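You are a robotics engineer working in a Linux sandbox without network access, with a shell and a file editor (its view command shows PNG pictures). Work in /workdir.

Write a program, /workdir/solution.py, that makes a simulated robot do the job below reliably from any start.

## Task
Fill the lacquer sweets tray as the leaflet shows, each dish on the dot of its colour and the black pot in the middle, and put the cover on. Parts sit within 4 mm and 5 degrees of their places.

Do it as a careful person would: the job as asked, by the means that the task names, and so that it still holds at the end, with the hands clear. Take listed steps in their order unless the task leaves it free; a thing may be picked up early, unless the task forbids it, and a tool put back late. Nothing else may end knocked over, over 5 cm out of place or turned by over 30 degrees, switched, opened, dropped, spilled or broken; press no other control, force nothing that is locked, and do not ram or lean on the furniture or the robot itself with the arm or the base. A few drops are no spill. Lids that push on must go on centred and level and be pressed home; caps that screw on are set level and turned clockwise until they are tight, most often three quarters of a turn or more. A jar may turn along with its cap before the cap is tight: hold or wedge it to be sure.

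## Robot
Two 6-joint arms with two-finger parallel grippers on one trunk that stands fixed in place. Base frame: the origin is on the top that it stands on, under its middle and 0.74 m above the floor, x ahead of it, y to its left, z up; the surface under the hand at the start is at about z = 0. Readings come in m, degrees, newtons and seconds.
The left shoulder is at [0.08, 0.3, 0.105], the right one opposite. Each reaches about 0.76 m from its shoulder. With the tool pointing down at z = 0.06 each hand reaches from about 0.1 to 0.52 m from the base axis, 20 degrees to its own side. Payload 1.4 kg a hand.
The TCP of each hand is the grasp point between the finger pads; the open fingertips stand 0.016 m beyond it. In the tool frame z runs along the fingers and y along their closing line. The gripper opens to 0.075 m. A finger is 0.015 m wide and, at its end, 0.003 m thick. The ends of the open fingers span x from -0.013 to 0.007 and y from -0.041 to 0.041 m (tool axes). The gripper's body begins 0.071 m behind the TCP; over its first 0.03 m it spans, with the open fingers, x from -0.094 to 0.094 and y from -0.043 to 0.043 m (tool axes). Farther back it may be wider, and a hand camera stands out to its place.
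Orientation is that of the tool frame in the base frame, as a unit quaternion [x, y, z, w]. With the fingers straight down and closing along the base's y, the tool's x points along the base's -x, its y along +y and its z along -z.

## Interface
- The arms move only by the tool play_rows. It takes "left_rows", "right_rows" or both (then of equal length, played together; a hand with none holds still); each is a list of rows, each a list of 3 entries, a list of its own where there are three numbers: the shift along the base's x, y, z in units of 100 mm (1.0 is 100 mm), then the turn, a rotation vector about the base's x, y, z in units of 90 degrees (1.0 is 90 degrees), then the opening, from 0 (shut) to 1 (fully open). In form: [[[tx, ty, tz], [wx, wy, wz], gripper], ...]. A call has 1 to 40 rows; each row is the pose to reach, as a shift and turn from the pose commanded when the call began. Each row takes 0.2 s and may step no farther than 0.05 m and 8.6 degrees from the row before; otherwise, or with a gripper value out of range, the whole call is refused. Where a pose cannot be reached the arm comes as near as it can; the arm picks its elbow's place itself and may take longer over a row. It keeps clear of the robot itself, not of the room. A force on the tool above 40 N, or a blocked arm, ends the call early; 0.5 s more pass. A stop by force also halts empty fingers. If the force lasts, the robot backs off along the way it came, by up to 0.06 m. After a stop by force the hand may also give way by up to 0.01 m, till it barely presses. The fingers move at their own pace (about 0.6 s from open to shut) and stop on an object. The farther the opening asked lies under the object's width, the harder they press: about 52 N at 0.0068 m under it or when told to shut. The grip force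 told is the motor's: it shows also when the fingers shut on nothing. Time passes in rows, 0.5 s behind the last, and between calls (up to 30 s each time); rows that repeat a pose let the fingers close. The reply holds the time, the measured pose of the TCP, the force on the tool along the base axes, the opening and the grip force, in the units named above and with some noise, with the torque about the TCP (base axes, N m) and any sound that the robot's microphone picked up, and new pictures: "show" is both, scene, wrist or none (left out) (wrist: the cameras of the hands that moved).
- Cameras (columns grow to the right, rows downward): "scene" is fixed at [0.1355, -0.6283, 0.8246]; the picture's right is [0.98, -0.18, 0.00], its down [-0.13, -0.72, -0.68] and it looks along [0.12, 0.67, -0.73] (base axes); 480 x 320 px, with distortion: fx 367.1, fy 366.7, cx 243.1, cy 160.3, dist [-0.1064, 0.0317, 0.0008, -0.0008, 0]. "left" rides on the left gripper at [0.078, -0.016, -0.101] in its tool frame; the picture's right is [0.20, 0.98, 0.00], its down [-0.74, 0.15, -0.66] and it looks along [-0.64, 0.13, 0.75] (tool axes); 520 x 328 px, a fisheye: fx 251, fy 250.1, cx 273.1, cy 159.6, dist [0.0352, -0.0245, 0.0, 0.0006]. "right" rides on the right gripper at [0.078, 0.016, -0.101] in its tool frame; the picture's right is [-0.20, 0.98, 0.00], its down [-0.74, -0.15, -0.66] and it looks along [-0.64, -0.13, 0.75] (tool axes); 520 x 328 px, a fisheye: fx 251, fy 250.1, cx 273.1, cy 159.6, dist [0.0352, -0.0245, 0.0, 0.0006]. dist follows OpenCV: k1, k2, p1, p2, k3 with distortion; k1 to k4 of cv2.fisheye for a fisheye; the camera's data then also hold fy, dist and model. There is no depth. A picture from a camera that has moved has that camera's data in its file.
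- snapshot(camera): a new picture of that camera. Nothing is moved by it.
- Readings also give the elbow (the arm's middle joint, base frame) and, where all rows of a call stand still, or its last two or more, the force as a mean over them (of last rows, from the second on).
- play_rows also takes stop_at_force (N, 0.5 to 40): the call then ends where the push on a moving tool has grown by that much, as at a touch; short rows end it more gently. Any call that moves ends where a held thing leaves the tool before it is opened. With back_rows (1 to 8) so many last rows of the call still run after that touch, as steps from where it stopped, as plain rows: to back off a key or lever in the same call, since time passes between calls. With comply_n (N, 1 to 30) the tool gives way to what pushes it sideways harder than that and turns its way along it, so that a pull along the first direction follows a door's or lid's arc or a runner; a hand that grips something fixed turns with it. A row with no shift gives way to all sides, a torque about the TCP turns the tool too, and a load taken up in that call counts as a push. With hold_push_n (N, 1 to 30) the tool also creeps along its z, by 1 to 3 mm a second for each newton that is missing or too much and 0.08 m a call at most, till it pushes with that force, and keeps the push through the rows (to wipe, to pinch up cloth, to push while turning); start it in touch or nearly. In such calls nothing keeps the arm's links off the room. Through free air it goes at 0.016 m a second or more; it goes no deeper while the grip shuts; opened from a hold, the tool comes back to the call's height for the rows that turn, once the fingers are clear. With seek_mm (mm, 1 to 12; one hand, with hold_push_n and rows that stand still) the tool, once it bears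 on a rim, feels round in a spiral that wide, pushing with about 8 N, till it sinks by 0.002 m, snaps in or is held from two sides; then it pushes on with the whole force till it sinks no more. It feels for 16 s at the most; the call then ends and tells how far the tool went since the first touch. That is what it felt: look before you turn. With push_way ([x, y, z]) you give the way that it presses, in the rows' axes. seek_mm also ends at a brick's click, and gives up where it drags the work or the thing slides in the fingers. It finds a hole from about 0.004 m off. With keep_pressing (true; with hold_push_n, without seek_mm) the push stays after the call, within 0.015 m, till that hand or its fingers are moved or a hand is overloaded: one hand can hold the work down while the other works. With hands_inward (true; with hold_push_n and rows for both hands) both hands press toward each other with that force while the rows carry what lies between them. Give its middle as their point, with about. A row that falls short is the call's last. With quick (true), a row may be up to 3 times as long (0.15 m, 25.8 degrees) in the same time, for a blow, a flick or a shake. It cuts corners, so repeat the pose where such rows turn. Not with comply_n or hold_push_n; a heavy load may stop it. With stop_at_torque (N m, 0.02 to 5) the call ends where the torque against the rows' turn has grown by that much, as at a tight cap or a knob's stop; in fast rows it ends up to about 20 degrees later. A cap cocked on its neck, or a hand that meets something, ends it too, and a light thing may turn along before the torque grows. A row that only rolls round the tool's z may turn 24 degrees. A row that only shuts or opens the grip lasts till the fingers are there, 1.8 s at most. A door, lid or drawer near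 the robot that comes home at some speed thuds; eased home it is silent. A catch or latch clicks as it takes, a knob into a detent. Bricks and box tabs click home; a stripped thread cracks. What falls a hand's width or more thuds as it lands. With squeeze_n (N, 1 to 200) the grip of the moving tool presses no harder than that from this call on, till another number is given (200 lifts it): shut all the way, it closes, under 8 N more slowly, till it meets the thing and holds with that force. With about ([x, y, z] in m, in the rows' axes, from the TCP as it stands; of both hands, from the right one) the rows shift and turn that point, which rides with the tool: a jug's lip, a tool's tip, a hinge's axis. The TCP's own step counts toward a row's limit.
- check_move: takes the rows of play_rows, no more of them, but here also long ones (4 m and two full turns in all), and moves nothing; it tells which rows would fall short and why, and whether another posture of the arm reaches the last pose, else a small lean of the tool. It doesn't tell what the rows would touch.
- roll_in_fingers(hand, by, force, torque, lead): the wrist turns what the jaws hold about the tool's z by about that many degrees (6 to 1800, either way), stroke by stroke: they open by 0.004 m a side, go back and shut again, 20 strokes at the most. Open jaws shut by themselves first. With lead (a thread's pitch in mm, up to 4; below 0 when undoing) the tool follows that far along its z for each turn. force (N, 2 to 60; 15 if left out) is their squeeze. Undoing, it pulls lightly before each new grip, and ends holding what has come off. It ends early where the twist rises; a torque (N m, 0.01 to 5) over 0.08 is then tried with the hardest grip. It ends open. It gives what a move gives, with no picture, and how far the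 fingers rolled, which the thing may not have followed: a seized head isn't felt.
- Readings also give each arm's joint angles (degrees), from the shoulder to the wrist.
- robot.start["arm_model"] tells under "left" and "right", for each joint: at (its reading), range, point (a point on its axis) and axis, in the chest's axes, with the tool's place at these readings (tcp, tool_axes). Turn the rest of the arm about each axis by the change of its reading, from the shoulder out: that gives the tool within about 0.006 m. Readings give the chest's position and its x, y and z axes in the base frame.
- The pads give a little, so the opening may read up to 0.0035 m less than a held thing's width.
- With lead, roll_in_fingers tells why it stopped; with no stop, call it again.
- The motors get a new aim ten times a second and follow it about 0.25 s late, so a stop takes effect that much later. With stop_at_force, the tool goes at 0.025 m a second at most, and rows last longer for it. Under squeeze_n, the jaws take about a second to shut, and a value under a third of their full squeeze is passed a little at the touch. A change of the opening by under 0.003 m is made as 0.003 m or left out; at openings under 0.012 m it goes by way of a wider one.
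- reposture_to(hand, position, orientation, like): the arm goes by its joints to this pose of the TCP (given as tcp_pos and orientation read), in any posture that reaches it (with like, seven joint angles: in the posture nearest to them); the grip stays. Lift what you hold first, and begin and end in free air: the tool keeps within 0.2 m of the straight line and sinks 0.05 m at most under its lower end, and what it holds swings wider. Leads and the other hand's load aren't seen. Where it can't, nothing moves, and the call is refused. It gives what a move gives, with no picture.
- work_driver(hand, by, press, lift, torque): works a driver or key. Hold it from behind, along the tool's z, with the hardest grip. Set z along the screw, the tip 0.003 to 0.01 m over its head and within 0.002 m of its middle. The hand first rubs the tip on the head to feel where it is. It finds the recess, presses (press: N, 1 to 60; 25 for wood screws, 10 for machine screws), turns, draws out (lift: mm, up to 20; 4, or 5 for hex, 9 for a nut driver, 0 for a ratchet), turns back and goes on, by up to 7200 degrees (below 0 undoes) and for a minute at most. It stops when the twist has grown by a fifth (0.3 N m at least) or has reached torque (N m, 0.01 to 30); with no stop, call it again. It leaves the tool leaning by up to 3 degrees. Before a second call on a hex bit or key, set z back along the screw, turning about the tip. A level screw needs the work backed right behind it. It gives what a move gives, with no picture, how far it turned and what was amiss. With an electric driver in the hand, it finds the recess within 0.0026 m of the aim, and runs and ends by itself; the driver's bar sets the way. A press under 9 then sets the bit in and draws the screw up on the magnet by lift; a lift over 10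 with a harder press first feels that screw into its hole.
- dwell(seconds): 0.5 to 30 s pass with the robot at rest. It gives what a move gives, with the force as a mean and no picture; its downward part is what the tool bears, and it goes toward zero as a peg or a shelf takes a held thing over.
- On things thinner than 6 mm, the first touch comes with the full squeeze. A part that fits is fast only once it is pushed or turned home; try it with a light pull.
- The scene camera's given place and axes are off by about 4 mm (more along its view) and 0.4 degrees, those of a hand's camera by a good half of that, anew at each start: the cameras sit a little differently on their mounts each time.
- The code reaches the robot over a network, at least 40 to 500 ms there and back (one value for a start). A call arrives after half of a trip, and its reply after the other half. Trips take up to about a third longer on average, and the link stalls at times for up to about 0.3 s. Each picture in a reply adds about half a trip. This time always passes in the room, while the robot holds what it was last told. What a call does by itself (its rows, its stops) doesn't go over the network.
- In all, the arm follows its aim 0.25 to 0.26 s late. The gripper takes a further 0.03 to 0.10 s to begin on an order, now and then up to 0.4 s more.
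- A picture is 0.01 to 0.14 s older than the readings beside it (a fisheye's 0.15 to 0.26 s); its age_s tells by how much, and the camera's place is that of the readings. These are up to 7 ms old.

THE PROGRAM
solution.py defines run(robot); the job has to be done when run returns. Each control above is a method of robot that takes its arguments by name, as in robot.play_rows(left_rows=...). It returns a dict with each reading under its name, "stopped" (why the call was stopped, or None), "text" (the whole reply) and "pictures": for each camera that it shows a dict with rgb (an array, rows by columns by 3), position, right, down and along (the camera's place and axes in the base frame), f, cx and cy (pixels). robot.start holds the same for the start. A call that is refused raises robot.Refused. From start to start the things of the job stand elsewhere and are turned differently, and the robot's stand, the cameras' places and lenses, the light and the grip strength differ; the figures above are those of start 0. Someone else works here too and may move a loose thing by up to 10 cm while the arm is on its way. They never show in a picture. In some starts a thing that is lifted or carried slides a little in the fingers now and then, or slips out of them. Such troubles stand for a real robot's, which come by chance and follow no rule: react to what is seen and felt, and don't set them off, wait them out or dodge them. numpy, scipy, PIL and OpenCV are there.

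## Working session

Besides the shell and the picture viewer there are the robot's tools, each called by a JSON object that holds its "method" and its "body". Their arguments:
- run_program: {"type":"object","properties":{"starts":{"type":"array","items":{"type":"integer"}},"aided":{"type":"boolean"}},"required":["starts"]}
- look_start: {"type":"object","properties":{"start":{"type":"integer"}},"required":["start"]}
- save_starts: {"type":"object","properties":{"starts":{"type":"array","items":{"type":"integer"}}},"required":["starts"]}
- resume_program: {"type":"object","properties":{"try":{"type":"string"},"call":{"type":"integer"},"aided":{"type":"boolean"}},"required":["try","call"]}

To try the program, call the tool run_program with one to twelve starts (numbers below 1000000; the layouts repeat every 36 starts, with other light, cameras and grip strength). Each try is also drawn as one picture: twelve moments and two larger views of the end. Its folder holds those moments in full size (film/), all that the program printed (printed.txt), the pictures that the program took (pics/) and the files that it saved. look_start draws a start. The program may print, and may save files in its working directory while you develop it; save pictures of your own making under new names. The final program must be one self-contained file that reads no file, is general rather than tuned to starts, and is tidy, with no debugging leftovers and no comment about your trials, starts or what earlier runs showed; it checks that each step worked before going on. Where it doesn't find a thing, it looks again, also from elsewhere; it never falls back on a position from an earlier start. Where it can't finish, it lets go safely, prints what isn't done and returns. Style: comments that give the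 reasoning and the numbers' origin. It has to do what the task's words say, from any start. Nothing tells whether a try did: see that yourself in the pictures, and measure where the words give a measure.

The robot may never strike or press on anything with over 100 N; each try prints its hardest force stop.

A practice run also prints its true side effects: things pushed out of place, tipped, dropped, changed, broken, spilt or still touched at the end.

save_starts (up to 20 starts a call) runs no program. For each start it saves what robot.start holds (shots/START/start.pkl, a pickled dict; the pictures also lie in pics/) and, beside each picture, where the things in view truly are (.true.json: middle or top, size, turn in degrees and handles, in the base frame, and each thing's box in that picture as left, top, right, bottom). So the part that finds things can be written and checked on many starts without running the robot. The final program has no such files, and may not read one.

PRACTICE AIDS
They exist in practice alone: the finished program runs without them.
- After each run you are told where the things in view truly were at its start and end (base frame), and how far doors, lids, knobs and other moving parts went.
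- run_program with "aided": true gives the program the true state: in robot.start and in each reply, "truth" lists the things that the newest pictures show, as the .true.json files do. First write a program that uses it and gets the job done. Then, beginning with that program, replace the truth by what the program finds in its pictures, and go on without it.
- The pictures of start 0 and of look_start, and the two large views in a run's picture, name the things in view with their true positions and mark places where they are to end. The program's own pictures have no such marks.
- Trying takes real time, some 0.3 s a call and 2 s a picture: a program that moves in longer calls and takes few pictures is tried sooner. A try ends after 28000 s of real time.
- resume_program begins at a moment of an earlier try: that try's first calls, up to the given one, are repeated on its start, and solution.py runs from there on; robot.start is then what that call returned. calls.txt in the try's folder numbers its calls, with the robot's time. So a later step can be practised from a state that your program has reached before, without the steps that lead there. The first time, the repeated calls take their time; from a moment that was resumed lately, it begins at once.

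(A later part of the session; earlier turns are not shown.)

```bash
cd /workdir && cat parts/50_arm.py parts/60_world.py
```

```text
# ---------------------------------------------------------------- moving

FULL_OPENING = 0.075


class Setback(Exception):
    """A step did not go as planned; the job looks again and plans anew."""


def read_pose(reply, hand):
    T = shift(*reply[hand + "_tcp_pos"])
    T[:3, :3] = Rotation.from_quat(reply[hand + "_orientation"]).as_matrix()
    return T


def gap(A, B):
    """Distance and angle between two poses."""
    v = to_vector(inv(A) @ B)
    return np.linalg.norm(v[3:]), np.linalg.norm(v[:3])


def line(A, B):
    """Closely spaced poses along the straight way from A to B."""
    v = to_vector(inv(A) @ B)
    count = int(max(np.linalg.norm(v[3:]) / 0.008, np.linalg.norm(v[:3]) / (2 * DEG))) + 1
    return list(A @ to_pose(np.outer(np.arange(1, count + 1) / count, v)))


def skin(solid, step):
    """Points all over a solid's surface, for testing clearances."""
    hull, points = ConvexHull(solid.corners), [solid.corners]
    for a, b, c in solid.corners[hull.simplices]:
        for start, end in zip(*(np.linspace(a, d, 2 + int(np.ptp([a, b, c], axis=0).max() / step)) for d in (b, c))):
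            points.append(np.linspace(start, end, 2 + int(np.linalg.norm(end - start) / step)))
    points = np.vstack(points)
    return points[np.unique((points / step).round() + 0.0, axis=0, return_index=True)[1]]


# The gripper's body with its camera, and the wrist behind it (tool frame).
BODY = np.vstack([skin(box((-0.094, 0.100), (-0.046, 0.046), (-0.115, -0.071)), 0.02),
                  skin(box((-0.085, -0.005), (-0.04, 0.04), (-0.27, -0.115)), 0.04)])
FINGER = skin(finger(0, 1), 0.008)


def finger_points(width):
    one = FINGER + [0, width / 2, 0]
    return np.vstack([one, one * [1, -1, 1]])


class Arm:
    """One arm, addressed in true poses: the estimated joint offsets are taken out of every command."""

    def __init__(self, robot, hand, estimate):
        self.robot, self.hand, self.estimate = robot, hand, estimate
        self.opening = FULL_OPENING
        self.held = None          # name of the part in the fingers
        self.held_seen = None     # its pose in the camera's frame
        self.trim = np.zeros(6)   # what friction and load need on top of the command
        self.read(robot.start)
        self.command = read_pose(robot.start, hand)
        self.adrift = True        # whether `command` is only a guess from the readings

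    def read(self, reply):
        self.q = joints(self.hand, read_pose(reply, self.hand))
        self.width, self.posture = reply[self.hand + "_grip_width"], list(reply[self.hand + "_joint angles"])

    def anchor(self):
        """Rows count from the commanded pose, which is known exactly only after an absolute move."""
        if self.adrift:
            quaternion = Rotation.from_matrix(self.command[:3, :3]).as_quat()
            self.read(self.robot.reposture_to(hand=self.hand, position=self.command[:3, 3].tolist(),
                                              orientation=quaternion.tolist(), like=self.posture))
            self.adrift = False

    def has_dropped(self):
        """The pads give by up to 3.5 mm; jaws that close twice as far have lost their part."""
        return self.held is not None and self.width < GRIPS[self.held].width - 0.007

    def tool(self):
        return forward(self.hand, self.q + self.estimate.offsets(self.hand))

    def grasp(self):
        """The tool's pose in the frame of the part that it holds."""
        return inv(self.estimate.mount(self.hand) @ self.held_seen)

    def load(self):
        """Points on the fingers and on what they hold (tool frame)."""
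        points = finger_points(max(self.opening, self.width))
        if self.held is None:
            return points
        return np.vstack([points, apply(inv(self.grasp()), skin(SHAPES[self.held].solids[0], 0.02))])

    def slack(self, T):
        """How far the tightest joint stays inside its range at each of these poses."""
        q = joints(self.hand, T) - self.estimate.offsets(self.hand)
        return np.minimum(q - LOWEST, HIGHEST - q).min(-1)

    def meets_itself(self, T):
        """Whether the robot would stop short of this pose to keep the gripper off either arm's column
        or the camera off the upper arm. The distances are those at which check_move objects."""
        other_foot = foot(self.hand)[:2] * [1, -1]
        if np.linalg.norm(apply(T, BODY)[:, :2] - other_foot, axis=1).min() < 0.08:
            return True
        camera, *jaws = apply(T, np.array([[0.087, -0.017 * SIDE[self.hand], -0.118],
                                           [-0.025, 0.017, -0.05], [-0.025, -0.017, -0.05]]))
        if np.linalg.norm((camera - foot(self.hand))[:2]) > 0.3:
            return False
        off_arm = apply(inv(links(self.hand, joints(self.hand, T))[0]), camera[None])[0]
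        return np.hypot(*off_arm[:2]) < 0.060 or min(np.hypot(*(p - foot(self.hand))[:2]) for p in jaws) < 0.122

    def raised(self, poses, floor):
        """The poses, lifted where needed to keep the fingers and their load above the floor."""
        poses = np.array(poses)
        poses[..., 2, 3] += np.maximum(floor - apply(poses, self.load())[..., 2].min(-1), 0)
        return poses

    def within_reach(self, poses):
        """The poses, with the fingers swung away from the arm's foot as little as it takes: that is
        how the wrist's short pitch range reaches high or far. No pose gets lower by it."""
        load, angles, out = self.load(), np.arange(46) * DEG, []
        for T in poses:
            bearing = to_polar(self.hand, T)[0]
            leaned = to_pose(np.outer(angles, [np.sin(bearing), -np.cos(bearing), 0, 0, 0, 0])) @ T
            lowest = (leaned[:, 2, :3] @ load.T).min(1)
            leaned[:, :3, 3] = T[:3, 3] + np.outer(np.maximum(lowest[0] - lowest, 0), UP)
            slack = self.slack(leaned)
            if slack.max() < -2 * DEG:
                raise Setback("a pose is out of reach")
            out.append(leaned[np.minimum(slack, 0).argmax()])
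        return np.array(out)

    def move(self, goal, **options):
        """Go straight to a pose nearby."""
        return self.play(self.within_reach(line(self.tool(), goal)), **options)

    def aim(self, T):
        """The pose to command for a true pose."""
        return forward(self.hand, joints(self.hand, T) + self.trim - self.estimate.offsets(self.hand))

    def rows(self, aims, opening):
        return {self.hand + "_rows": [[(10 * (T[:3, 3] - self.command[:3, 3])).tolist(),
                                       (to_vector(T @ inv(self.command))[:3] / (90 * DEG)).tolist(),
                                       opening / FULL_OPENING] for T in aims]}

    def would_meet_body(self, way, opening):
        aims = [self.aim(way[i]) for i in np.linspace(0, len(way) - 1, 20).astype(int)]
        return "robot's body" in self.robot.check_move(**self.rows(aims, opening))["text"]

    def play(self, poses, pace=0.03, pause=2, **options):
        """Follow closely spaced true poses at `pace` metres a row; tell why it stopped, if it did."""
        aims = [self.command]
        for T in poses:
            aims += line(aims[-1], self.aim(T))
        rows = [self.command]
        for aim, following in zip(aims[1:], aims[2:]):
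            distance, angle = gap(rows[-1], following)
            if distance > pace or angle > min(8, 270 * pace) * DEG:
                rows.append(aim)
        rows = rows[1:] + [aims[-1]] * (1 + pause)
        for first in range(0, len(rows), 40):
            batch = rows[first:first + 40]
            reply = self.robot.play_rows(**self.rows(batch, self.opening), **options)
            self.read(reply)
            self.command = batch[-1]
            stopped = reply["stopped"] or next((key for key in reply if "out of reach" in key), "")
            if stopped:  # the arm is then told to stay about where it is
                self.command, self.trim, self.adrift = read_pose(reply, self.hand), np.zeros(6), True
            if self.held is not None and "left the tool" in stopped or self.has_dropped():
                raise Setback("it slipped out of the fingers")
            if stopped:
                return stopped
        return None

    def settle(self, goal, tolerance, tries=3):
        """Friction leaves the arm a millimetre or two short: aim beyond until the readings agree."""
        goal = self.within_reach([goal])[0]
        for _ in range(tries):
            distance, angle = gap(self.tool(), goal)
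            if distance < tolerance and angle < tolerance / 0.07:
                break
            error = joints(self.hand, goal) - self.estimate.offsets(self.hand) - self.q
            self.trim = np.clip(self.trim + 0.8 * error, -2 * DEG, 2 * DEG)
            self.play([goal], pause=1)

    def set_opening(self, width, **options):
        self.opening = min(width, FULL_OPENING)
        self.play([], pause=6 if width == 0 else 3, **options)

    def snapshot(self):
        view = View(self.robot.snapshot(camera=self.hand)["pictures"][self.hand])
        view.hand, view.q = self.hand, joints(self.hand, view.read @ inv(self.estimate.mounts[self.hand]))
        self.q = view.q
        self.estimate.arrive(self.hand, view.q)
        view.pose = self.estimate.camera(self.hand, view.q)
        for sign in (-1, 1):
            view.open[view.mask(finger(self.width, sign), inv(self.estimate.mounts[self.hand]), 4)] = 0
        view.open[view.rays[..., 1] > 0.36] = 0  # the gripper's body
        return view.classify()


# ---------------------------------------------------------------- keeping track of the parts


class World:
    """Where every part is, as the pictures tell it."""

    def __init__(self, estimate):
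        self.estimate = estimate
        self.flat = set()    # parts that lie flat on the table, with their places in the estimate
        self.askew = {}      # poses of the parts that do not
        self.seated = {}     # poses, in the tray's frame, of the parts that are in their places
        self.last_seen = {}  # where the parts were that have gone missing
        self.fallen = set()  # parts that may have come to lie on or against something
        self.rng = np.random.default_rng(0)

    def pose(self, name):
        if name in self.seated:
            return self.pose("tray") @ self.seated[name] if "tray" in self.flat else None
        return self.estimate.part(name) if name in self.flat else self.askew.get(name)

    def known(self):
        return [name for name in SHAPES if self.pose(name) is not None]

    def forget(self, name):
        self.flat.discard(name)
        self.askew.pop(name, None)
        self.seated.pop(name, None)

    def lose(self, name, T):
        self.forget(name)
        self.last_seen[name] = T

    def lay(self, name, T):
        self.forget(name)
        self.flat.add(name)
        self.estimate.put(name, T)

    def model(self, name):
        """The shape to search for and the group to fit. Seated parts move with the tray and hide
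        most of it, so they join its group."""
        if name != "tray":
            return SHAPES[name], [(SHAPES[name], np.eye(4), 1.0)]
        shape = tray_shape([part for part in self.seated if part in DOTS])
        return shape, [(shape, np.eye(4), 1.0)] + [(SHAPES[part], T, 0.3) for part, T in self.seated.items()]

    def screens(self, view, name):
        """The other things, which may stand in front of a part."""
        skip = {name, *self.seated} if name == "tray" else {name}
        return view.carried + [(SHAPES[other], inv(view.pose) @ self.pose(other))
                               for other in self.known() if other not in skip]

    def fit(self, view, name, start, prior, sigma, twins=False):
        """Fit a part's edges from this start (camera frame); for a dish, from its twins as well."""
        shape, group = self.model(name)
        fits = []
        for twin in shape.twins if twins and name in DOTS else [np.eye(4)]:
            fits.append(fit_edges(view, group, start @ twin, prior @ twin, sigma, self.screens(view, name)))
            fits[-1].match = match(view, shape, fits[-1].pose[None])[0]
        return max(fits, key=Fit.merit)

    def veiled(self, view, name):
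        """Whether a part is seen through the cover's window, whose glare hides half of its edges."""
        middle = (inv(view.pose) @ self.pose(name))[:3, 3]
        return any(shape is SHAPES["cover"] and np.linalg.norm((inv(T) @ np.r_[middle, 1])[:2]) < 0.09
                   for shape, T in self.screens(view, name))

    def track(self, view, name):
        """Fit a part where it is expected; None if it is not there."""
        T = inv(view.pose) @ self.pose(name)
        sigma = spread(2, 6, 15, 6) if name in self.flat else spread(8, 8, 15, 10)
        fit = self.fit(view, name, T, T, sigma)
        if fit.support < 0.7:
            start = search(view, self.model(name)[0], [T], spread(0.7, 5, 8, 2), self.rng)[0]
            prior = T @ rot_z(yaw_of(inv(T) @ start))
            fit = max(fit, self.fit(view, name, start, prior, sigma, twins=True), key=Fit.merit)
        share = 0.5 if self.veiled(view, name) else 1.0
        return fit if fit.support > 0.45 * share and fit.match > 0.15 * share and fit.amount > 15 else None

    def in_seat(self, view, name, place):
        """Fit a part that should lie in this place of the tray. Most of it is hidden there, so
        a pose off the floor is believed only if it explains clearly more."""
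        T = inv(view.pose) @ self.pose("tray") @ place
        flat = self.fit(view, name, T, T, spread(0.7, 3, 3, 0.8))
        free = max(filter(None, [flat, self.track(view, name)]), key=lambda fit: fit.support)
        best = free if free.support > 1.15 * flat.support + 0.02 else flat
        return best if best.support > 0.4 else None

    def check_seat(self, view, name):
        """Count a part as seated only if the picture shows it so. On the floor between the ribs it
        is within 2 mm of its place; perched on a rib or the rim, it is higher or tilts by over 4 degrees."""
        place = seat(name) @ nearest_turn(name, self.pose("tray") @ seat(name), self.pose(name))
        fit = self.in_seat(view, name, place)
        if fit is None:
            self.lose(name, self.pose(name))
            return
        self.forget(name)
        off = to_vector(inv(self.pose("tray") @ place) @ view.pose @ fit.pose)
        if np.hypot(*off[3:5]) < 0.0035 and off[5] < 0.004 and np.abs(off[:3]).max() < 4 * DEG:
            self.seated[name] = place
        else:
            self.askew[name] = view.pose @ fit.pose

    def taken(self, name, T):
        """Whether another thing stands here; the sweets in one dish can look like another dish."""
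        middle = T[:3, 3] * [1, 1, 0] + 0.003 * UP
        return any(SHAPES[other].solids[0].distance(apply(inv(self.pose(other)), middle[None]))[0] < 0.01
                   for other in self.known() if other not in (name, "leaflet", *self.seated))

    def detect(self, view, name, fallen=False):
        """The best fit of a part anywhere in the picture, or None. A part that has fallen may lie
        on the tray or lean on something."""
        shape = self.model(name)[0]
        ignore = np.zeros(view.open.shape, bool)
        if name not in ("tray", "cover"):
            for other in ["cover", "leaflet"] + ([] if fallen else ["tray"]):
                if self.pose(other) is not None:
                    ignore |= view.mask(SHAPES[other].solids[0], inv(view.pose) @ self.pose(other), 0)
        fits, back = [], inv(view.pose)
        for points in blobs(view, name, ignore):
            seeds = np.zeros((500, 6))
            seeds[:, 2] = self.rng.uniform(-np.pi, np.pi, len(seeds))
            # The blob may be the whole part or only its rim, so try its middle as well as its points.
            seeds[:, 3:5] = points[self.rng.integers(len(points), size=len(seeds))]
            seeds[::2, 3:5] = points.mean(0) + self.rng.normal(size=(250, 2)) * 0.3 * shape.radius
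            seeds[:, 5] = self.rng.uniform(0, 0.045, len(seeds)) * fallen
            scatter = spread(10, 12, 10, 8) if fallen else spread(0.7, 12, 200 * shape.radius, 3)
            T, score = search(view, shape, back @ to_pose(seeds), scatter, self.rng)
            if score > 0.25 and (fallen or not self.taken(name, view.pose @ T)):
                prior = T if fallen else back @ levelled(view.pose @ T)
                sigma = spread(15, 10, 20, 20) if fallen else spread(2, 10, 30, 10)
                fits.append(self.fit(view, name, T, prior, sigma, twins=True))
        return max((fit for fit in fits if fit.merit() > 0.25), key=Fit.merit, default=None)

    def find(self, view, name):
        fits = [self.detect(view, name), self.detect(view, name, fallen=True) if name in self.fallen else None]
        return max(filter(None, fits), key=Fit.merit, default=None)

    def record(self, view, name, fit):
        """Enter a fit: as another look at a part, as its new place, or as a pose off the table."""
        T = view.pose @ fit.pose
        if name in self.fallen and self.taken(name, T):
            self.forget(name)
            self.askew[name] = T
        elif not (name in self.flat and self.estimate.observe(name, view.hand, view.q, fit)):
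            self.lay(name, T)
            if not self.estimate.observe(name, view.hand, view.q, fit) and name != "tray":
                self.flat.discard(name)
                self.askew[name] = T
        view.pose = self.estimate.camera(view.hand, view.q)

    def in_sight(self, view, name):
        """The share of a part's outline that should show in this picture, if it is near enough."""
        T = inv(view.pose) @ self.pose(name)
        if np.linalg.norm(T[:3, 3]) > 0.45:
            return 0.0
        shape = SHAPES[name]
        return view.shows(apply(T, at_height(shape.outline, shape.height)), self.screens(view, name)).mean()

    def update(self, view, name):
        """Find a part in this picture, where it was or elsewhere; tell whether it was found."""
        fit = self.track(view, name) if self.pose(name) is not None else None
        fit = fit or self.find(view, name)
        if fit is not None:
            self.record(view, name, fit)
        return fit is not None

    def glance(self, view, skip):
        """Check on whatever else is in plain sight, since someone may have moved it."""
        for name in sorted(self.flat - set(skip)):
            if self.in_sight(view, name) > 0.7:
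                self.update(view, name)

    def take_stock(self, views, names):
        """Find parts in a set of pictures. The best find says where a part is; the other finds
        that agree with it calibrate the arms."""
        finds = [(name, view, self.find(view, name)) for name in names for view in views]
        finds = sorted((find for find in finds if find[2]), key=lambda find: -find[2].merit())
        for name, view, fit in finds:
            T = view.pose @ fit.pose
            if self.pose(name) is None and name in self.fallen:
                self.askew[name] = T
            elif self.pose(name) is None and not self.taken(name, T):
                self.lay(name, T)
            if name in self.flat and view.hand is not None:
                distance, angle = gap(T @ nearest_turn(name, T, self.pose(name)), self.pose(name))
                if distance < 0.06 and angle < 15 * DEG:
                    self.estimate.arrive(view.hand, view.q)
                    self.estimate.observe(name, view.hand, view.q, fit)
                    for other in views:
                        if other.hand is not None:
                            other.pose = self.estimate.camera(other.hand, other.q)

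    def find_leaflet(self, views):
        """It only has to be kept clear of, so a coarse grid over the far side of the table will do."""
        grid = np.array([(0, 0, yaw * DEG, x, y, 0) for yaw in range(-114, -65, 6)
                         for x in np.arange(0.52, 0.74, 0.01) for y in np.arange(-0.4, 0.4, 0.02)])
        poses = to_pose(grid)
        scores = sum(match(view, SHAPES["leaflet"], inv(view.pose) @ poses) ** 2 for view in views)
        if scores.max() > 0.15:
            self.askew["leaflet"] = poses[scores.argmax()]
```

```bash
cd /workdir && cat parts/70_plan.py
```

```text
# ---------------------------------------------------------------- planning

# The mast between the arms, which leans back from its socket, and each arm's base plate and column.
FIXTURES = [prism(hexagon(0.055), 0, 0.09),
            Solid([*at_height(hexagon(0.03), 0.09), *at_height(hexagon(0.03) - [0.13, 0], 0.6)])]
for _x, _y, _ in map(foot, HANDS):
    FIXTURES += [box((_x - 0.04, _x + 0.04), (_y - 0.10, _y + 0.10), (0, 0.02)),
                 prism(hexagon(0.035) + [_x, _y], 0, 0.10)]

EMPTY_FLOOR = 0.11  # empty fingers travel above the tallest loose thing, the cover's knob
SHAFT = 0.036       # the last of the way down lies between dishes, and has to be level
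RELAY_COST = 3.0    # setting a part down for a new grip counts as much as a grip tilted by 35 degrees


class Grip:
    """The ways to hold a part: tool poses in its frame, each with a cost that grows with its tilt.

    The fingers reach only `depth` below the top, so that they stay some millimetres above the
    tray's rim (for a dish), the dishes (for the pot) or the window (for the cover's knob)."""

    def __init__(self, top, depth, width, opening, turns):
        self.top, self.width, self.opening = top, width, opening
        self.release = width + 0.010
        pad, poses, costs = skin(finger(0, 1), 0.002), [], []
        for tilt in np.arange(-45, 46, 5) * DEG:
            points = apply(DOWN @ rot_y(tilt), pad)
            lowest = points[:, 2].min()
            touching = points[points[:, 2] < lowest + depth, 0]
            centred = shift(-(touching.min() + touching.max()) / 2, 0, top - depth - lowest)
            for turn in np.arange(turns) * 2 * np.pi / turns:
                poses.append(rot_z(turn) @ centred @ DOWN @ rot_y(tilt))
                costs.append((tilt / (20 * DEG)) ** 2)
        self.poses, self.costs = np.array(poses), np.array(costs)


GRIPS = dict.fromkeys(DOTS, Grip(DISH_TOP, 0.017, 0.056, FULL_OPENING, 2))  # by its two parallel walls
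GRIPS.update(pot=Grip(POT_TOP, 0.016, 0.050, 0.070, 6), cover=Grip(KNOB_TOP, 0.021, 0.026, 0.050, 12))


class Planner:
    """Chooses arms, grips, places to set a part down, and ways between them."""

    def __init__(self, world, arms):
        self.world, self.arms = world, arms

    def clearance(self, points, skip):
        """The least distance of each set of points from the fixtures and the known things."""
        least = np.min([solid.distance(points).min(-1) for solid in FIXTURES], axis=0)
        for name in self.world.known():
            if name != skip:
                local = apply(inv(self.world.pose(name)), points)
                for solid in SHAPES[name].solids:
                    least = np.minimum(least, solid.distance(local).min(-1))
        return least

    def body_room(self, poses, skip):
        points = apply(poses, BODY)
        return np.minimum(self.clearance(points, skip), points[..., 2].min(-1))

    def strain(self, arm, poses, margin=2 * DEG):
        """A cost for coming near the joints' limits; infinite within the margin."""
        slack = arm.slack(poses)
        return np.where(slack < margin, np.inf, 1.5 * ramp(slack, 10 * DEG, 0) ** 2)

    def crowding(self, arm, poses, opening, name, cost):
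        """Add to each finite cost one for the hand's coming near other things."""
        cost, possible = cost.copy(), np.isfinite(cost)
        if possible.any():
            fingers = self.clearance(apply(poses[possible], finger_points(opening)), name)
            room = np.minimum(fingers, self.body_room(poses[possible], name) / 4)
            blocked = (room < 0.0015) | [arm.meets_itself(T) for T in poses[possible]]
            cost[possible] += np.where(blocked, np.inf, ramp(room, 0.005, 0))
        return cost

    def seats(self, name):
        turns = SHAPES[name].turns
        return np.array([self.world.pose("tray") @ seat(name) @ rot_z(2 * np.pi * k / turns) for k in range(turns)])

    def seat_costs(self, arm, name, grasps, margin=2 * DEG):
        """The cost of seating a part, by grasp and by turn of the part."""
        poses = self.seats(name) @ grasps[:, None]
        cost = np.maximum(self.strain(arm, poses, margin), self.strain(arm, shift(z=SHAFT) @ poses, margin))
        return self.crowding(arm, poses, GRIPS[name].release, name, cost)

    def spots(self, name):
        """Free places on the table, each with the cost of seating the part from there."""
        shape, grip = SHAPES[name], GRIPS[name]
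        places = np.array([(x, y, 0) for x in np.arange(0.17, 0.52, 0.025) for y in np.arange(-0.45, 0.46, 0.025)])
        circle = at_height(hexagon(shape.radius), 0.005)
        room = self.clearance(places[:, None] + np.vstack([circle, circle / 2]), name)
        yaws = np.arange(0, 360 / shape.turns, 20) * DEG
        free = room > 0.02
        spots = to_pose([(0, 0, yaw, *place) for place in places[free] for yaw in yaws] or np.zeros((0, 6)))
        onward = np.full(len(spots), np.inf)
        for arm in self.arms:
            costs = grip.costs + self.seat_costs(arm, name, grip.poses).min(1)
            for grasp, cost in zip(grip.poses[np.isfinite(costs)], costs[np.isfinite(costs)]):
                onward = np.minimum(onward, cost + self.strain(arm, spots @ grasp, 4 * DEG))
        onward += np.repeat(ramp(room[free], 0.07, 0.02), len(yaws))
        return spots[np.isfinite(onward)], onward[np.isfinite(onward)]

    def picks(self, name, tried, relay):
        """The ways to pick a part up, for seating it directly or for a relay: cost, arm, opening,
        the tool's pose (part's frame) and the grasp that results. At the edge of its reach the
        hand may lean sideways: the jaws then right the part."""
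        grip, found = GRIPS[name], []
        leans = np.array([0, -5, 5, -10, 10, -15, 15]) * DEG
        picks = grip.poses[:, None] @ np.array([rot_x(lean) for lean in leans])
        poses = self.world.pose(name) @ picks
        spots, onward = self.spots(name) if relay else (None, None)
        for arm in self.arms:
            cost = grip.costs[:, None] + (leans / (4 * DEG)) ** 2 + self.strain(arm, poses)
            for i in np.flatnonzero(np.isfinite(cost).any(1)):
                if relay:
                    cost[i] += RELAY_COST + (self.strain(arm, spots @ grip.poses[i], 4 * DEG) + onward).min(initial=np.inf)
                else:
                    cost[i] += self.seat_costs(arm, name, grip.poses[i:i + 1]).min()
            for hand, failed in tried:  # try another way than one that has just failed
                alike = np.linalg.norm(to_vector(inv(failed) @ grip.poses)[:, :3], axis=1) < 8 * DEG
                cost[alike] += 2 * (hand == arm.hand)
            # A narrower opening fits between things, but leaves less room for error.
            for opening, risk in ((grip.opening, 0), (grip.release, 1 + (leans / (2 * DEG)) ** 2)):
                total = self.crowding(arm, poses, opening, name, cost + risk)
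                found += [(total[i, k], arm, opening, picks[i, k], grip.poses[i])
                          for i, k in np.argwhere(np.isfinite(total))]
        return found

    def choose(self, name, tried):
        """The best pick that the robot's own collision check lets pass."""
        options, relays_known = self.picks(name, tried, False), False
        for _ in range(60):
            options.sort(key=lambda option: option[0])
            if not relays_known and (not options or options[0][0] > RELAY_COST):
                options, relays_known = options + self.picks(name, tried, True), True
            elif options:
                _, arm, opening, pick, grasp = options.pop(0)
                way = self.way(arm, self.world.pose(name) @ pick)
                if way is not None and not arm.would_meet_body(way, opening):
                    return arm, opening, pick, grasp
        raise Setback("no grip reaches both the part and its place")

    def spot_for(self, arm):
        """Where to set down a part that cannot be seated as it is held."""
        name, grasp = arm.held, arm.grasp()
        spots, cost = self.spots(name)
        cost = cost + self.strain(arm, spots @ grasp) + 3 * np.linalg.norm(spots[:, :3, 3] - arm.tool()[:3, 3], axis=1)
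        best = np.argsort(cost)[:100]
        cost = self.crowding(arm, spots[best] @ grasp, GRIPS[name].opening, name, cost[best])
        if not np.isfinite(cost).any():
            raise Setback("no free place to set the part down")
        return spots[best[cost.argmin()]]

    def floor(self, arm, poses):
        """How high a way has to keep. A load goes no higher than it must, but it allows for things
        near the way having been moved into it."""
        if arm.held is None:
            return EMPTY_FLOOR
        floor, reach = 0.055, SHAPES[arm.held].radius + 0.10
        for name in set(self.world.known()) - {"leaflet"}:
            T = self.world.pose(name)
            for solid in SHAPES[name].solids:
                corners = apply(T, solid.corners)
                if np.linalg.norm(poses[:, None, :2, 3] - corners[:, :2], axis=-1).min() < reach:
                    floor = max(floor, corners[:, 2].max() + 0.018)
        return floor

    def way(self, arm, goal):
        """Up, across and down. The way across bends in or out where the leaflet or the mast is near.
        None if there is no clear way."""
        start = arm.tool()
        a, b = to_polar(arm.hand, start), to_polar(arm.hand, goal)
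        steps = np.linspace(0, 1, 2 + int((np.abs(b - a) / [0.04, 0.015, 0.015, 0.06, 0.06, 0.06]).max()))
        best, most, ends = None, -np.inf, 0.0
        for bend in (0, -0.05, 0.05, -0.10, 0.10, -0.18):
            across = np.array([from_polar(arm.hand, *(a + s * (b - a) + [0, bend * np.sin(np.pi * s), 0, 0, 0, 0]))
                               for s in steps])
            across = arm.raised(across, self.floor(arm, across))
            try:
                up, across, down = map(arm.within_reach, (line(start, across[0]), across, line(across[-1], goal)))
            except Setback:
                continue
            room = np.minimum(self.body_room(across, None), self.clearance(apply(across, arm.load()), None))
            if room.min() > most:
                best, most, ends = [*up, *across, *down], room.min(), min(room[0], room[-1])
                if most > min(0.015, ends) - 0.002:
                    break
        return best if most > min(0, ends - 0.002) else None
```

```bash
cd /workdir && cat parts/80_job.py shim.py
```

```text
# ---------------------------------------------------------------- the job

# Bearing (degrees, toward the arm's own side) and distance of the places from which each hand
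# looks over the table. The last is also where it waits, with its elbow out of the other arm's way.
LOOKOUTS = [(0, 0.33), (-40, 0.32), (-70, 0.16), (-25, 0.16), (20, 0.16), (65, 0.16), (40, 0.31)]
LOOKOUT_HEIGHT = 0.15
SQUEEZE = 30   # N; firm on rigid lacquer, and well under the gripper's most
TOUCH = 15     # N; above the joints' friction, which also shows as force
ATTEMPTS = 14  # per part; a relay, a slip or a part that was moved each take one


class Missing(Exception):
    """A thing is not to be seen from anywhere."""


class Job:
    def __init__(self, robot):
        self.robot = robot
        mounts = {hand: inv(read_pose(robot.start, hand)) @ View(robot.start["pictures"][hand]).read
                  for hand in HANDS}
        self.estimate = Estimate(mounts)
        self.arms = [Arm(robot, hand, self.estimate) for hand in HANDS]
        self.world = World(self.estimate)
        self.planner = Planner(self.world, self.arms)
        self.troubles = (Setback, robot.Refused)
        self.working = list(self.arms)  # the arms that are not parked
        self.tried = []                 # the grips tried on the present part where it now lies

    # ------------------------------------------------------------ getting about

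    def follow(self, arm, goal):
        arm.trim, way = np.zeros(6), self.planner.way(arm, goal)
        stopped = "no clear way" if way is None else arm.play(way)
        if stopped:
            raise Setback(stopped)
        arm.anchor()

    def park(self, arm):
        if arm in self.working:
            bearing, distance = LOOKOUTS[-1]
            self.follow(arm, from_polar(arm.hand, SIDE[arm.hand] * bearing * DEG, distance, LOOKOUT_HEIGHT))
            self.working.remove(arm)

    def travel(self, arm, goal):
        """Only one arm at a time is over the table."""
        for other in self.arms:
            if other is not arm:
                self.park(other)
        self.working = [arm]
        self.follow(arm, goal)

    def approach(self, arm, goal, tolerance):
        stopped = arm.move(goal, pace=0.015)
        if stopped:
            raise Setback(stopped)
        arm.settle(goal, tolerance)

    # ------------------------------------------------------------ looking

    def look(self, arm, fresh=False):
        """A picture from the hand, which also measures anew how a part sits in the fingers."""
        view = arm.snapshot()
        if arm.held is not None:
            fit = fit_in_hand(view, arm.held, inv(self.estimate.mount(arm.hand)), arm.held_seen, fresh)
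            if fit.support > 0.3:
                arm.held_seen = fit.pose
            view.carried = [(SHAPES[arm.held], arm.held_seen)]
            for solid in SHAPES[arm.held].screens:
                view.open[view.mask(solid, arm.held_seen, 2)] = 0
        return view

    def look_round(self, arm, places):
        """Pictures from above the table, from those of these bearings and distances that can be reached."""
        for bearing, distance in places:
            goal = from_polar(arm.hand, bearing, distance, LOOKOUT_HEIGHT)
            if not arm.meets_itself(goal) and self.planner.body_room(goal, None) > 0.01:
                arm.opening = FULL_OPENING
                self.travel(arm, goal)
                yield self.look(arm)

    def survey(self, turn):
        """Look over the whole table for what is missing, with the bearings turned by so many degrees."""
        views = []
        for arm in self.arms:
            if arm.held is None:
                views += self.look_round(arm, [(SIDE[arm.hand] * (a + turn) * DEG, r) for a, r in LOOKOUTS])
        views.append(View(self.robot.snapshot(camera="scene")["pictures"]["scene"]).classify())
        present = {*self.world.known(), *self.world.seated, *(arm.held for arm in self.arms)}
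        self.world.take_stock(views, [name for name in ("tray", "cover") if name not in present])
        if "leaflet" not in present:
            self.world.find_leaflet(views)
        self.world.take_stock(views, [name for name in STEPS[:-1] if name not in present])

    def locate(self, name):
        """Look for a missing part with an empty hand: round where it was last, then everywhere."""
        world = self.world
        if world.pose(name) is not None:
            return
        self.tried = []
        if name in world.last_seen:
            near = world.last_seen[name]
            arm = min((arm for arm in self.arms if arm.held is None),
                      key=lambda arm: to_polar(arm.hand, near)[1] + 0.1 * (arm not in self.working))
            bearing, distance = to_polar(arm.hand, near)[:2]
            # The camera sees best what lies 5 to 10 cm beyond the fingers.
            places = [(bearing + aside / max(distance, 0.2), np.clip(distance - short, 0.14, 0.42))
                      for short, aside in ((0.07, 0), (0.17, 0), (0.10, 0.10), (0.10, -0.10), (-0.03, 0))]
            for view in self.look_round(arm, places):
                world.glance(view, [])
                if world.update(view, name):
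                    if name in world.fallen and gap(world.pose("tray") @ seat(name), world.pose(name))[0] < 0.01:
                        world.check_seat(view, name)  # it may have dropped right into its place
                    if world.pose(name) is not None:
                        return
        for turn in (0, 17, -12):
            self.survey(turn)
            if world.pose(name) is not None:
                return
        raise Missing(f"the {name} is nowhere to be seen")

    def confirm(self, arm, name, planned):
        """Look at a part that a plan relies on; give its pose, turned to match the planned one."""
        view = self.look(arm)
        if not self.world.update(view, name):
            self.world.lose(name, planned)
            raise Setback(f"the {name} is no longer there")
        self.world.glance(view, [name])
        T = self.world.pose(name)
        T = T @ nearest_turn(name, T, planned)
        distance, angle = gap(T, planned)
        if distance > 0.025 or angle > 12 * DEG:
            self.tried = []
            raise Setback(f"the {name} has moved")
        return T

    # ------------------------------------------------------------ handling

    def pick(self, name):
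        grip, T = GRIPS[name], self.world.pose(name)
        arm, arm.opening, pick, grasp = self.planner.choose(name, self.tried)
        self.tried.append((arm.hand, grasp))

        def above(height):
            return T @ arm.raised(pick, grip.top + height)

        self.travel(arm, arm.raised(above(0.035), EMPTY_FLOOR))
        for height, tolerance in ((0.012, 0.003), (0.006, 0.002)):
            T = self.confirm(arm, name, T)
            if arm.slack(T @ pick) < 0:
                raise Setback("the grip is out of reach")
            self.approach(arm, above(height), tolerance)
        if arm.move(T @ pick, pace=0.005, stop_at_force=TOUCH):
            raise Setback("the fingers met something on the way down")
        arm.settle(T @ pick, 0.0015)
        if gap(arm.tool(), T @ pick)[0] > 0.005:
            raise Setback("the fingers did not get to the grip")
        arm.set_opening(0, squeeze_n=SQUEEZE)
        if abs(arm.width - grip.width) > 0.005:
            raise Setback("the fingers did not close on the part")
        arm.held, arm.held_seen = name, inv(grasp @ self.estimate.mount(arm.hand))
        self.world.lose(name, T)
        self.approach(arm, shift(z=0.03) @ arm.tool(), 0.01)
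        self.look(arm, fresh=True)
        return arm

    def let_go(self, arm):
        """Open just enough, since neighbours are near, and rise straight up."""
        name, T = arm.held, arm.tool() @ inv(arm.grasp())
        arm.set_opening(GRIPS[name].release)
        arm.held = None
        self.world.askew[name] = T
        self.approach(arm, arm.raised(arm.tool(), T[2, 3] + GRIPS[name].top + 0.035), 0.01)

    def set_down(self, arm):
        """Put the part on a free place on the table, to be taken anew."""
        name, spot = arm.held, self.planner.spot_for(arm)
        self.travel(arm, shift(z=0.05) @ spot @ arm.grasp())
        self.world.glance(self.look(arm), [])
        if self.planner.clearance(apply(spot, SHAPES[name].solids[0].corners), name) < 0.005:
            raise Setback("something has been put where the part was to go")
        self.approach(arm, shift(z=0.012) @ spot @ arm.grasp(), 0.002)
        arm.move(shift(z=-0.004) @ spot @ arm.grasp(), pace=0.005, stop_at_force=TOUCH)
        self.let_go(arm)
        self.world.lay(name, self.world.pose(name))
        self.world.update(self.look(arm), name)

    def insert(self, arm, turn):
        """Lower the part into its place in steps. The part and the tray show in the same picture,
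        so the arm's own errors drop out of the comparison."""
        name, tray = arm.held, self.world.pose("tray")

        def above(height):
            return shift(z=height) @ tray @ seat(name) @ rot_z(2 * np.pi * turn / SHAPES[name].turns) @ arm.grasp()

        self.travel(arm, above(0.07))
        # First over the neighbours' tops, then just over the rim, then down; if it lands on
        # something, it goes back up and down again.
        for height, tolerance in [(0.045, 0.0015), (0.021, 0.001)] + 3 * [(0.018, 0.0007)]:
            tray = self.confirm(arm, "tray", tray)
            if (arm.tool() @ inv(arm.grasp()))[2, 3] < FLOOR + 0.004:
                break
            if not np.isfinite(self.planner.seat_costs(arm, name, arm.grasp()[None], -1 * DEG)[0, turn]):
                raise Setback("the place cannot be reached with this grip")
            self.approach(arm, above(height), tolerance)
            if height < 0.02:
                arm.move(above(-0.002), pace=0.005, stop_at_force=TOUCH)
                self.estimate.loosen("tray")
        self.let_go(arm)
        self.estimate.loosen("tray")
        self.world.fallen.add(name)
        view = self.look(arm)
        self.world.update(view, "tray")
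        self.world.check_seat(view, name)

    def regroup(self):
        """After a setback: find out whether the fingers still hold their part, and loosen empty ones."""
        for arm in self.working:
            if arm.held is not None:
                arm.read(self.robot.dwell(seconds=1))  # the jaws take a moment to close on nothing
            if arm.has_dropped():
                self.world.lose(arm.held, arm.tool() @ inv(arm.grasp()))
                self.world.fallen.add(arm.held)
                arm.held = None
            if arm.held is None and arm.opening == 0:
                arm.set_opening(arm.width + 0.012)

    def holder(self):
        return next((arm for arm in self.arms if arm.held is not None), None)

    def bring(self, name):
        """Get one part into its place, planning anew after each setback; tell whether it is there."""
        self.tried, insertions = [], 0
        for _ in range(ATTEMPTS):
            try:
                self.locate("tray")
                if self.holder() is None:
                    self.locate(name)
                    if name in self.world.seated:
                        break
                    self.pick(name)
                    insertions = 0
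                arm = self.holder()
                costs = self.planner.seat_costs(arm, name, arm.grasp()[None], 0)[0]
                if np.isfinite(costs).any() and insertions < 3:
                    insertions += 1
                    self.insert(arm, costs.argmin())
                else:
                    self.set_down(arm)
            except self.troubles as trouble:
                print(f"{name}: {trouble}")
                self.regroup()
            if name in self.world.seated:
                break
        return name in self.world.seated

    def withdraw(self):
        """Put down what is still in a hand, and take both hands away."""
        for _ in range(4):
            try:
                if self.holder() is not None:
                    self.set_down(self.holder())
                for arm in self.arms:
                    self.park(arm)
                return
            except self.troubles as trouble:
                print(f"withdrawing: {trouble}")
                self.regroup()

    def do(self):
        try:
            for name in STEPS:
                if not self.bring(name):
                    break
        except Missing as missing:
            print(missing)
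        self.withdraw()
        undone = [name for name in STEPS if name not in self.world.seated]
        print("Not in place: " + ", ".join(undone) if undone else "The tray is filled and covered.")


def run(robot):
    Job(robot).do()


# ======== development shim
import pickle, time, traceback
NAME={'lacquer sweets tray':'tray','melon seed pot':'pot','lacquer cover':'cover','leaflet':'leaflet',**{c+' sweets dish':c for c in DOTS}}
def _f(v):return '['+' '.join('%5.1f'%x for x in v)+']'
def _md(T):v=to_vector(T);return _f(v[:3]/DEG)+_f(v[3:]*1e3)
class Rec:
    def __init__(s,robot):s.r=robot;s.start=robot.start;s.Refused=robot.Refused;s.log=[('start',{},robot.start)];s.truth={};s.t=0;s.note(robot.start)
    def note(s,r):
        for t in r.get('truth') or []:
            if t['name'] in NAME:s.truth[NAME[t['name']]]=t
        s.t=r.get('t',s.t);s.last=r
    def __getattr__(s,n):
        def call(**k):
            r=getattr(s.r,n)(**k);s.log.append((n,k,r));s.note(r);return r
        return call
REC=None;VERB=True
def say(*a):print('%3d %5.0f'%(len(REC.log)-1,REC.t),*a,flush=True)
def _tp(n):
    t=REC.truth.get(n);return None if t is None else shift(t['centre'][0],t['centre'][1],t['foot_top_z'][0])@rot_z(t['yaw']*DEG)
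def _wrap(cls,name,before=None,after=None):
    f=getattr(cls,name)
    def g(s,*a,**k):
        if before:before(s,*a,**k)
        r=f(s,*a,**k)
        if after:after(s,r,*a,**k)
        return r
    setattr(cls,name,g)
def _fit(f):return 'NONE' if f is None else 'sup %.2f amt %3.0f match %.2f'%(f.support,f.amount,f.match)
def _true(n):
    if n in REC.truth and 'tray' in REC.truth:
        T=inv(_tp('tray')@seat(n))@_tp(n);return 'TRUE '+_md(T@nearest_turn(n,T,np.eye(4)))[19:]+' yaw %.0f tilt %s'%(yaw_of(T@nearest_turn(n,T,np.eye(4)))/DEG,REC.truth[n]['tilt'])
    return ''
_wrap(Planner,'choose',after=lambda s,r,n,a:say('== pick',n,r[0].hand,'tilt %.0f lean %.0f open %.0f'%(tilt_of(r[3]@DOWN)/DEG,gap(r[2],r[3])[1]/DEG,r[1]*1e3),'at',_f(s.world.pose(n)[:3,3]*1e3),'q',_f(joints(r[0].hand,s.world.pose(n)@r[2])/DEG)))
_wrap(Job,'insert',before=lambda s,arm,*a:say('== insert',arm.held))
_wrap(Job,'set_down',before=lambda s,arm,*a:say('== set down',arm.held))
_wrap(Job,'survey',after=lambda s,r,t:say('survey',*['%s%s'%(n,_f(s.world.pose(n)[:2,3]*1e3)) if s.world.pose(n) is not None else n+' MISSING' for n in SHAPES]))
_fih=fit_in_hand
def fit_in_hand(v,n,tool,T,fresh):
    r=_fih(v,n,tool,T,fresh);say('   in hand',_fit(r)[:16],_md(inv(tool)@r.pose@inv(T)@tool));return r
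def _tr(s,r,v,n,e=None):
    say('   glance' if GL else '   track',n,_fit(r),'' if r is None else _md(inv(s.pose(n) if e is None else e)@v.pose@r.pose))
GL=[]
_wrap(World,'in_seat',after=lambda s,r,v,n,p:say('   in seat',n,_fit(r),'' if r is None else _md(inv(s.pose('tray')@p)@v.pose@r.pose)))
_wrap(World,'glance',before=lambda *a:GL.append(1),after=lambda *a:GL.clear())
_wrap(World,'track',after=_tr)
_wrap(World,'lay',before=lambda s,n,T:n in s.flat and say('   RELAID',n,_md(inv(s.pose(n))@T)))
_wrap(Arm,'would_meet_body',after=lambda s,r,w,o:r and say('   check',s.hand,o,REC.last['text'][-150:]))
def _pl(s,r,poses,pace=0,pause=0,**o):
    if r or o:say('   play',s.hand,o,'stopped:',r,'width %.1f'%(s.width*1e3),'F',_f(REC.last[s.hand+'_ft_force']),_md(inv(poses[-1])@s.tool()) if len(poses) else '')
_wrap(Arm,'play',after=_pl)
def _se(s,r,goal,tol,*a,**k):
    if tol<.002:say('   settled',_md(inv(s.within_reach([goal])[0])@s.tool()),'F',_f(REC.last[s.hand+'_ft_force']))
_wrap(Arm,'settle',after=_se)
def _co(s,r,arm,n,planned):
    if n=='tray' and arm.held:
        T=inv(r@seat(arm.held))@arm.tool()@inv(arm.grasp());say('   held vs seat',_md(T@nearest_turn(arm.held,T,np.eye(4))),_true(arm.held))
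_wrap(Job,'confirm',after=_co)
_wrap(World,'check_seat',after=lambda s,r,v,n:say('** inspect',n,'seated' if n in s.seated else 'NOT SEATED',_true(n)))
_wrap(World,'detect',after=lambda s,r,v,n,fallen=False:SV[0] or say('   detect',n,fallen,_fit(r),'' if r is None else _md(v.pose@r.pose)))
SV=[0,0]
_wrap(World,'take_stock',before=lambda *a:SV.__setitem__(0,1),after=lambda *a:SV.__setitem__(0,0))
class Abort(BaseException):pass
def _lim(s,t):
    SV[1]+=1
    if SV[1]>3:raise Abort('too many surveys')
_wrap(Job,'survey',before=_lim)
def run(robot):
    global REC,JOB
    REC=Rec(robot);t0=time.time()
    try:JOB=Job(REC);JOB.do()
    except (Exception,Abort):print(traceback.format_exc())
    finally:
        print('cpu %.0f real %.0f'%(time.process_time(),time.time()-t0))
        if not isinstance(robot.start.get('replay'),bool):
            for n,k,r in REC.log:
                r.pop('text',0)
                for p in (r.get('pictures') or {}).values():p.pop('rgb',0)
            pickle.dump(REC.log,open('log.pkl','wb'))
```

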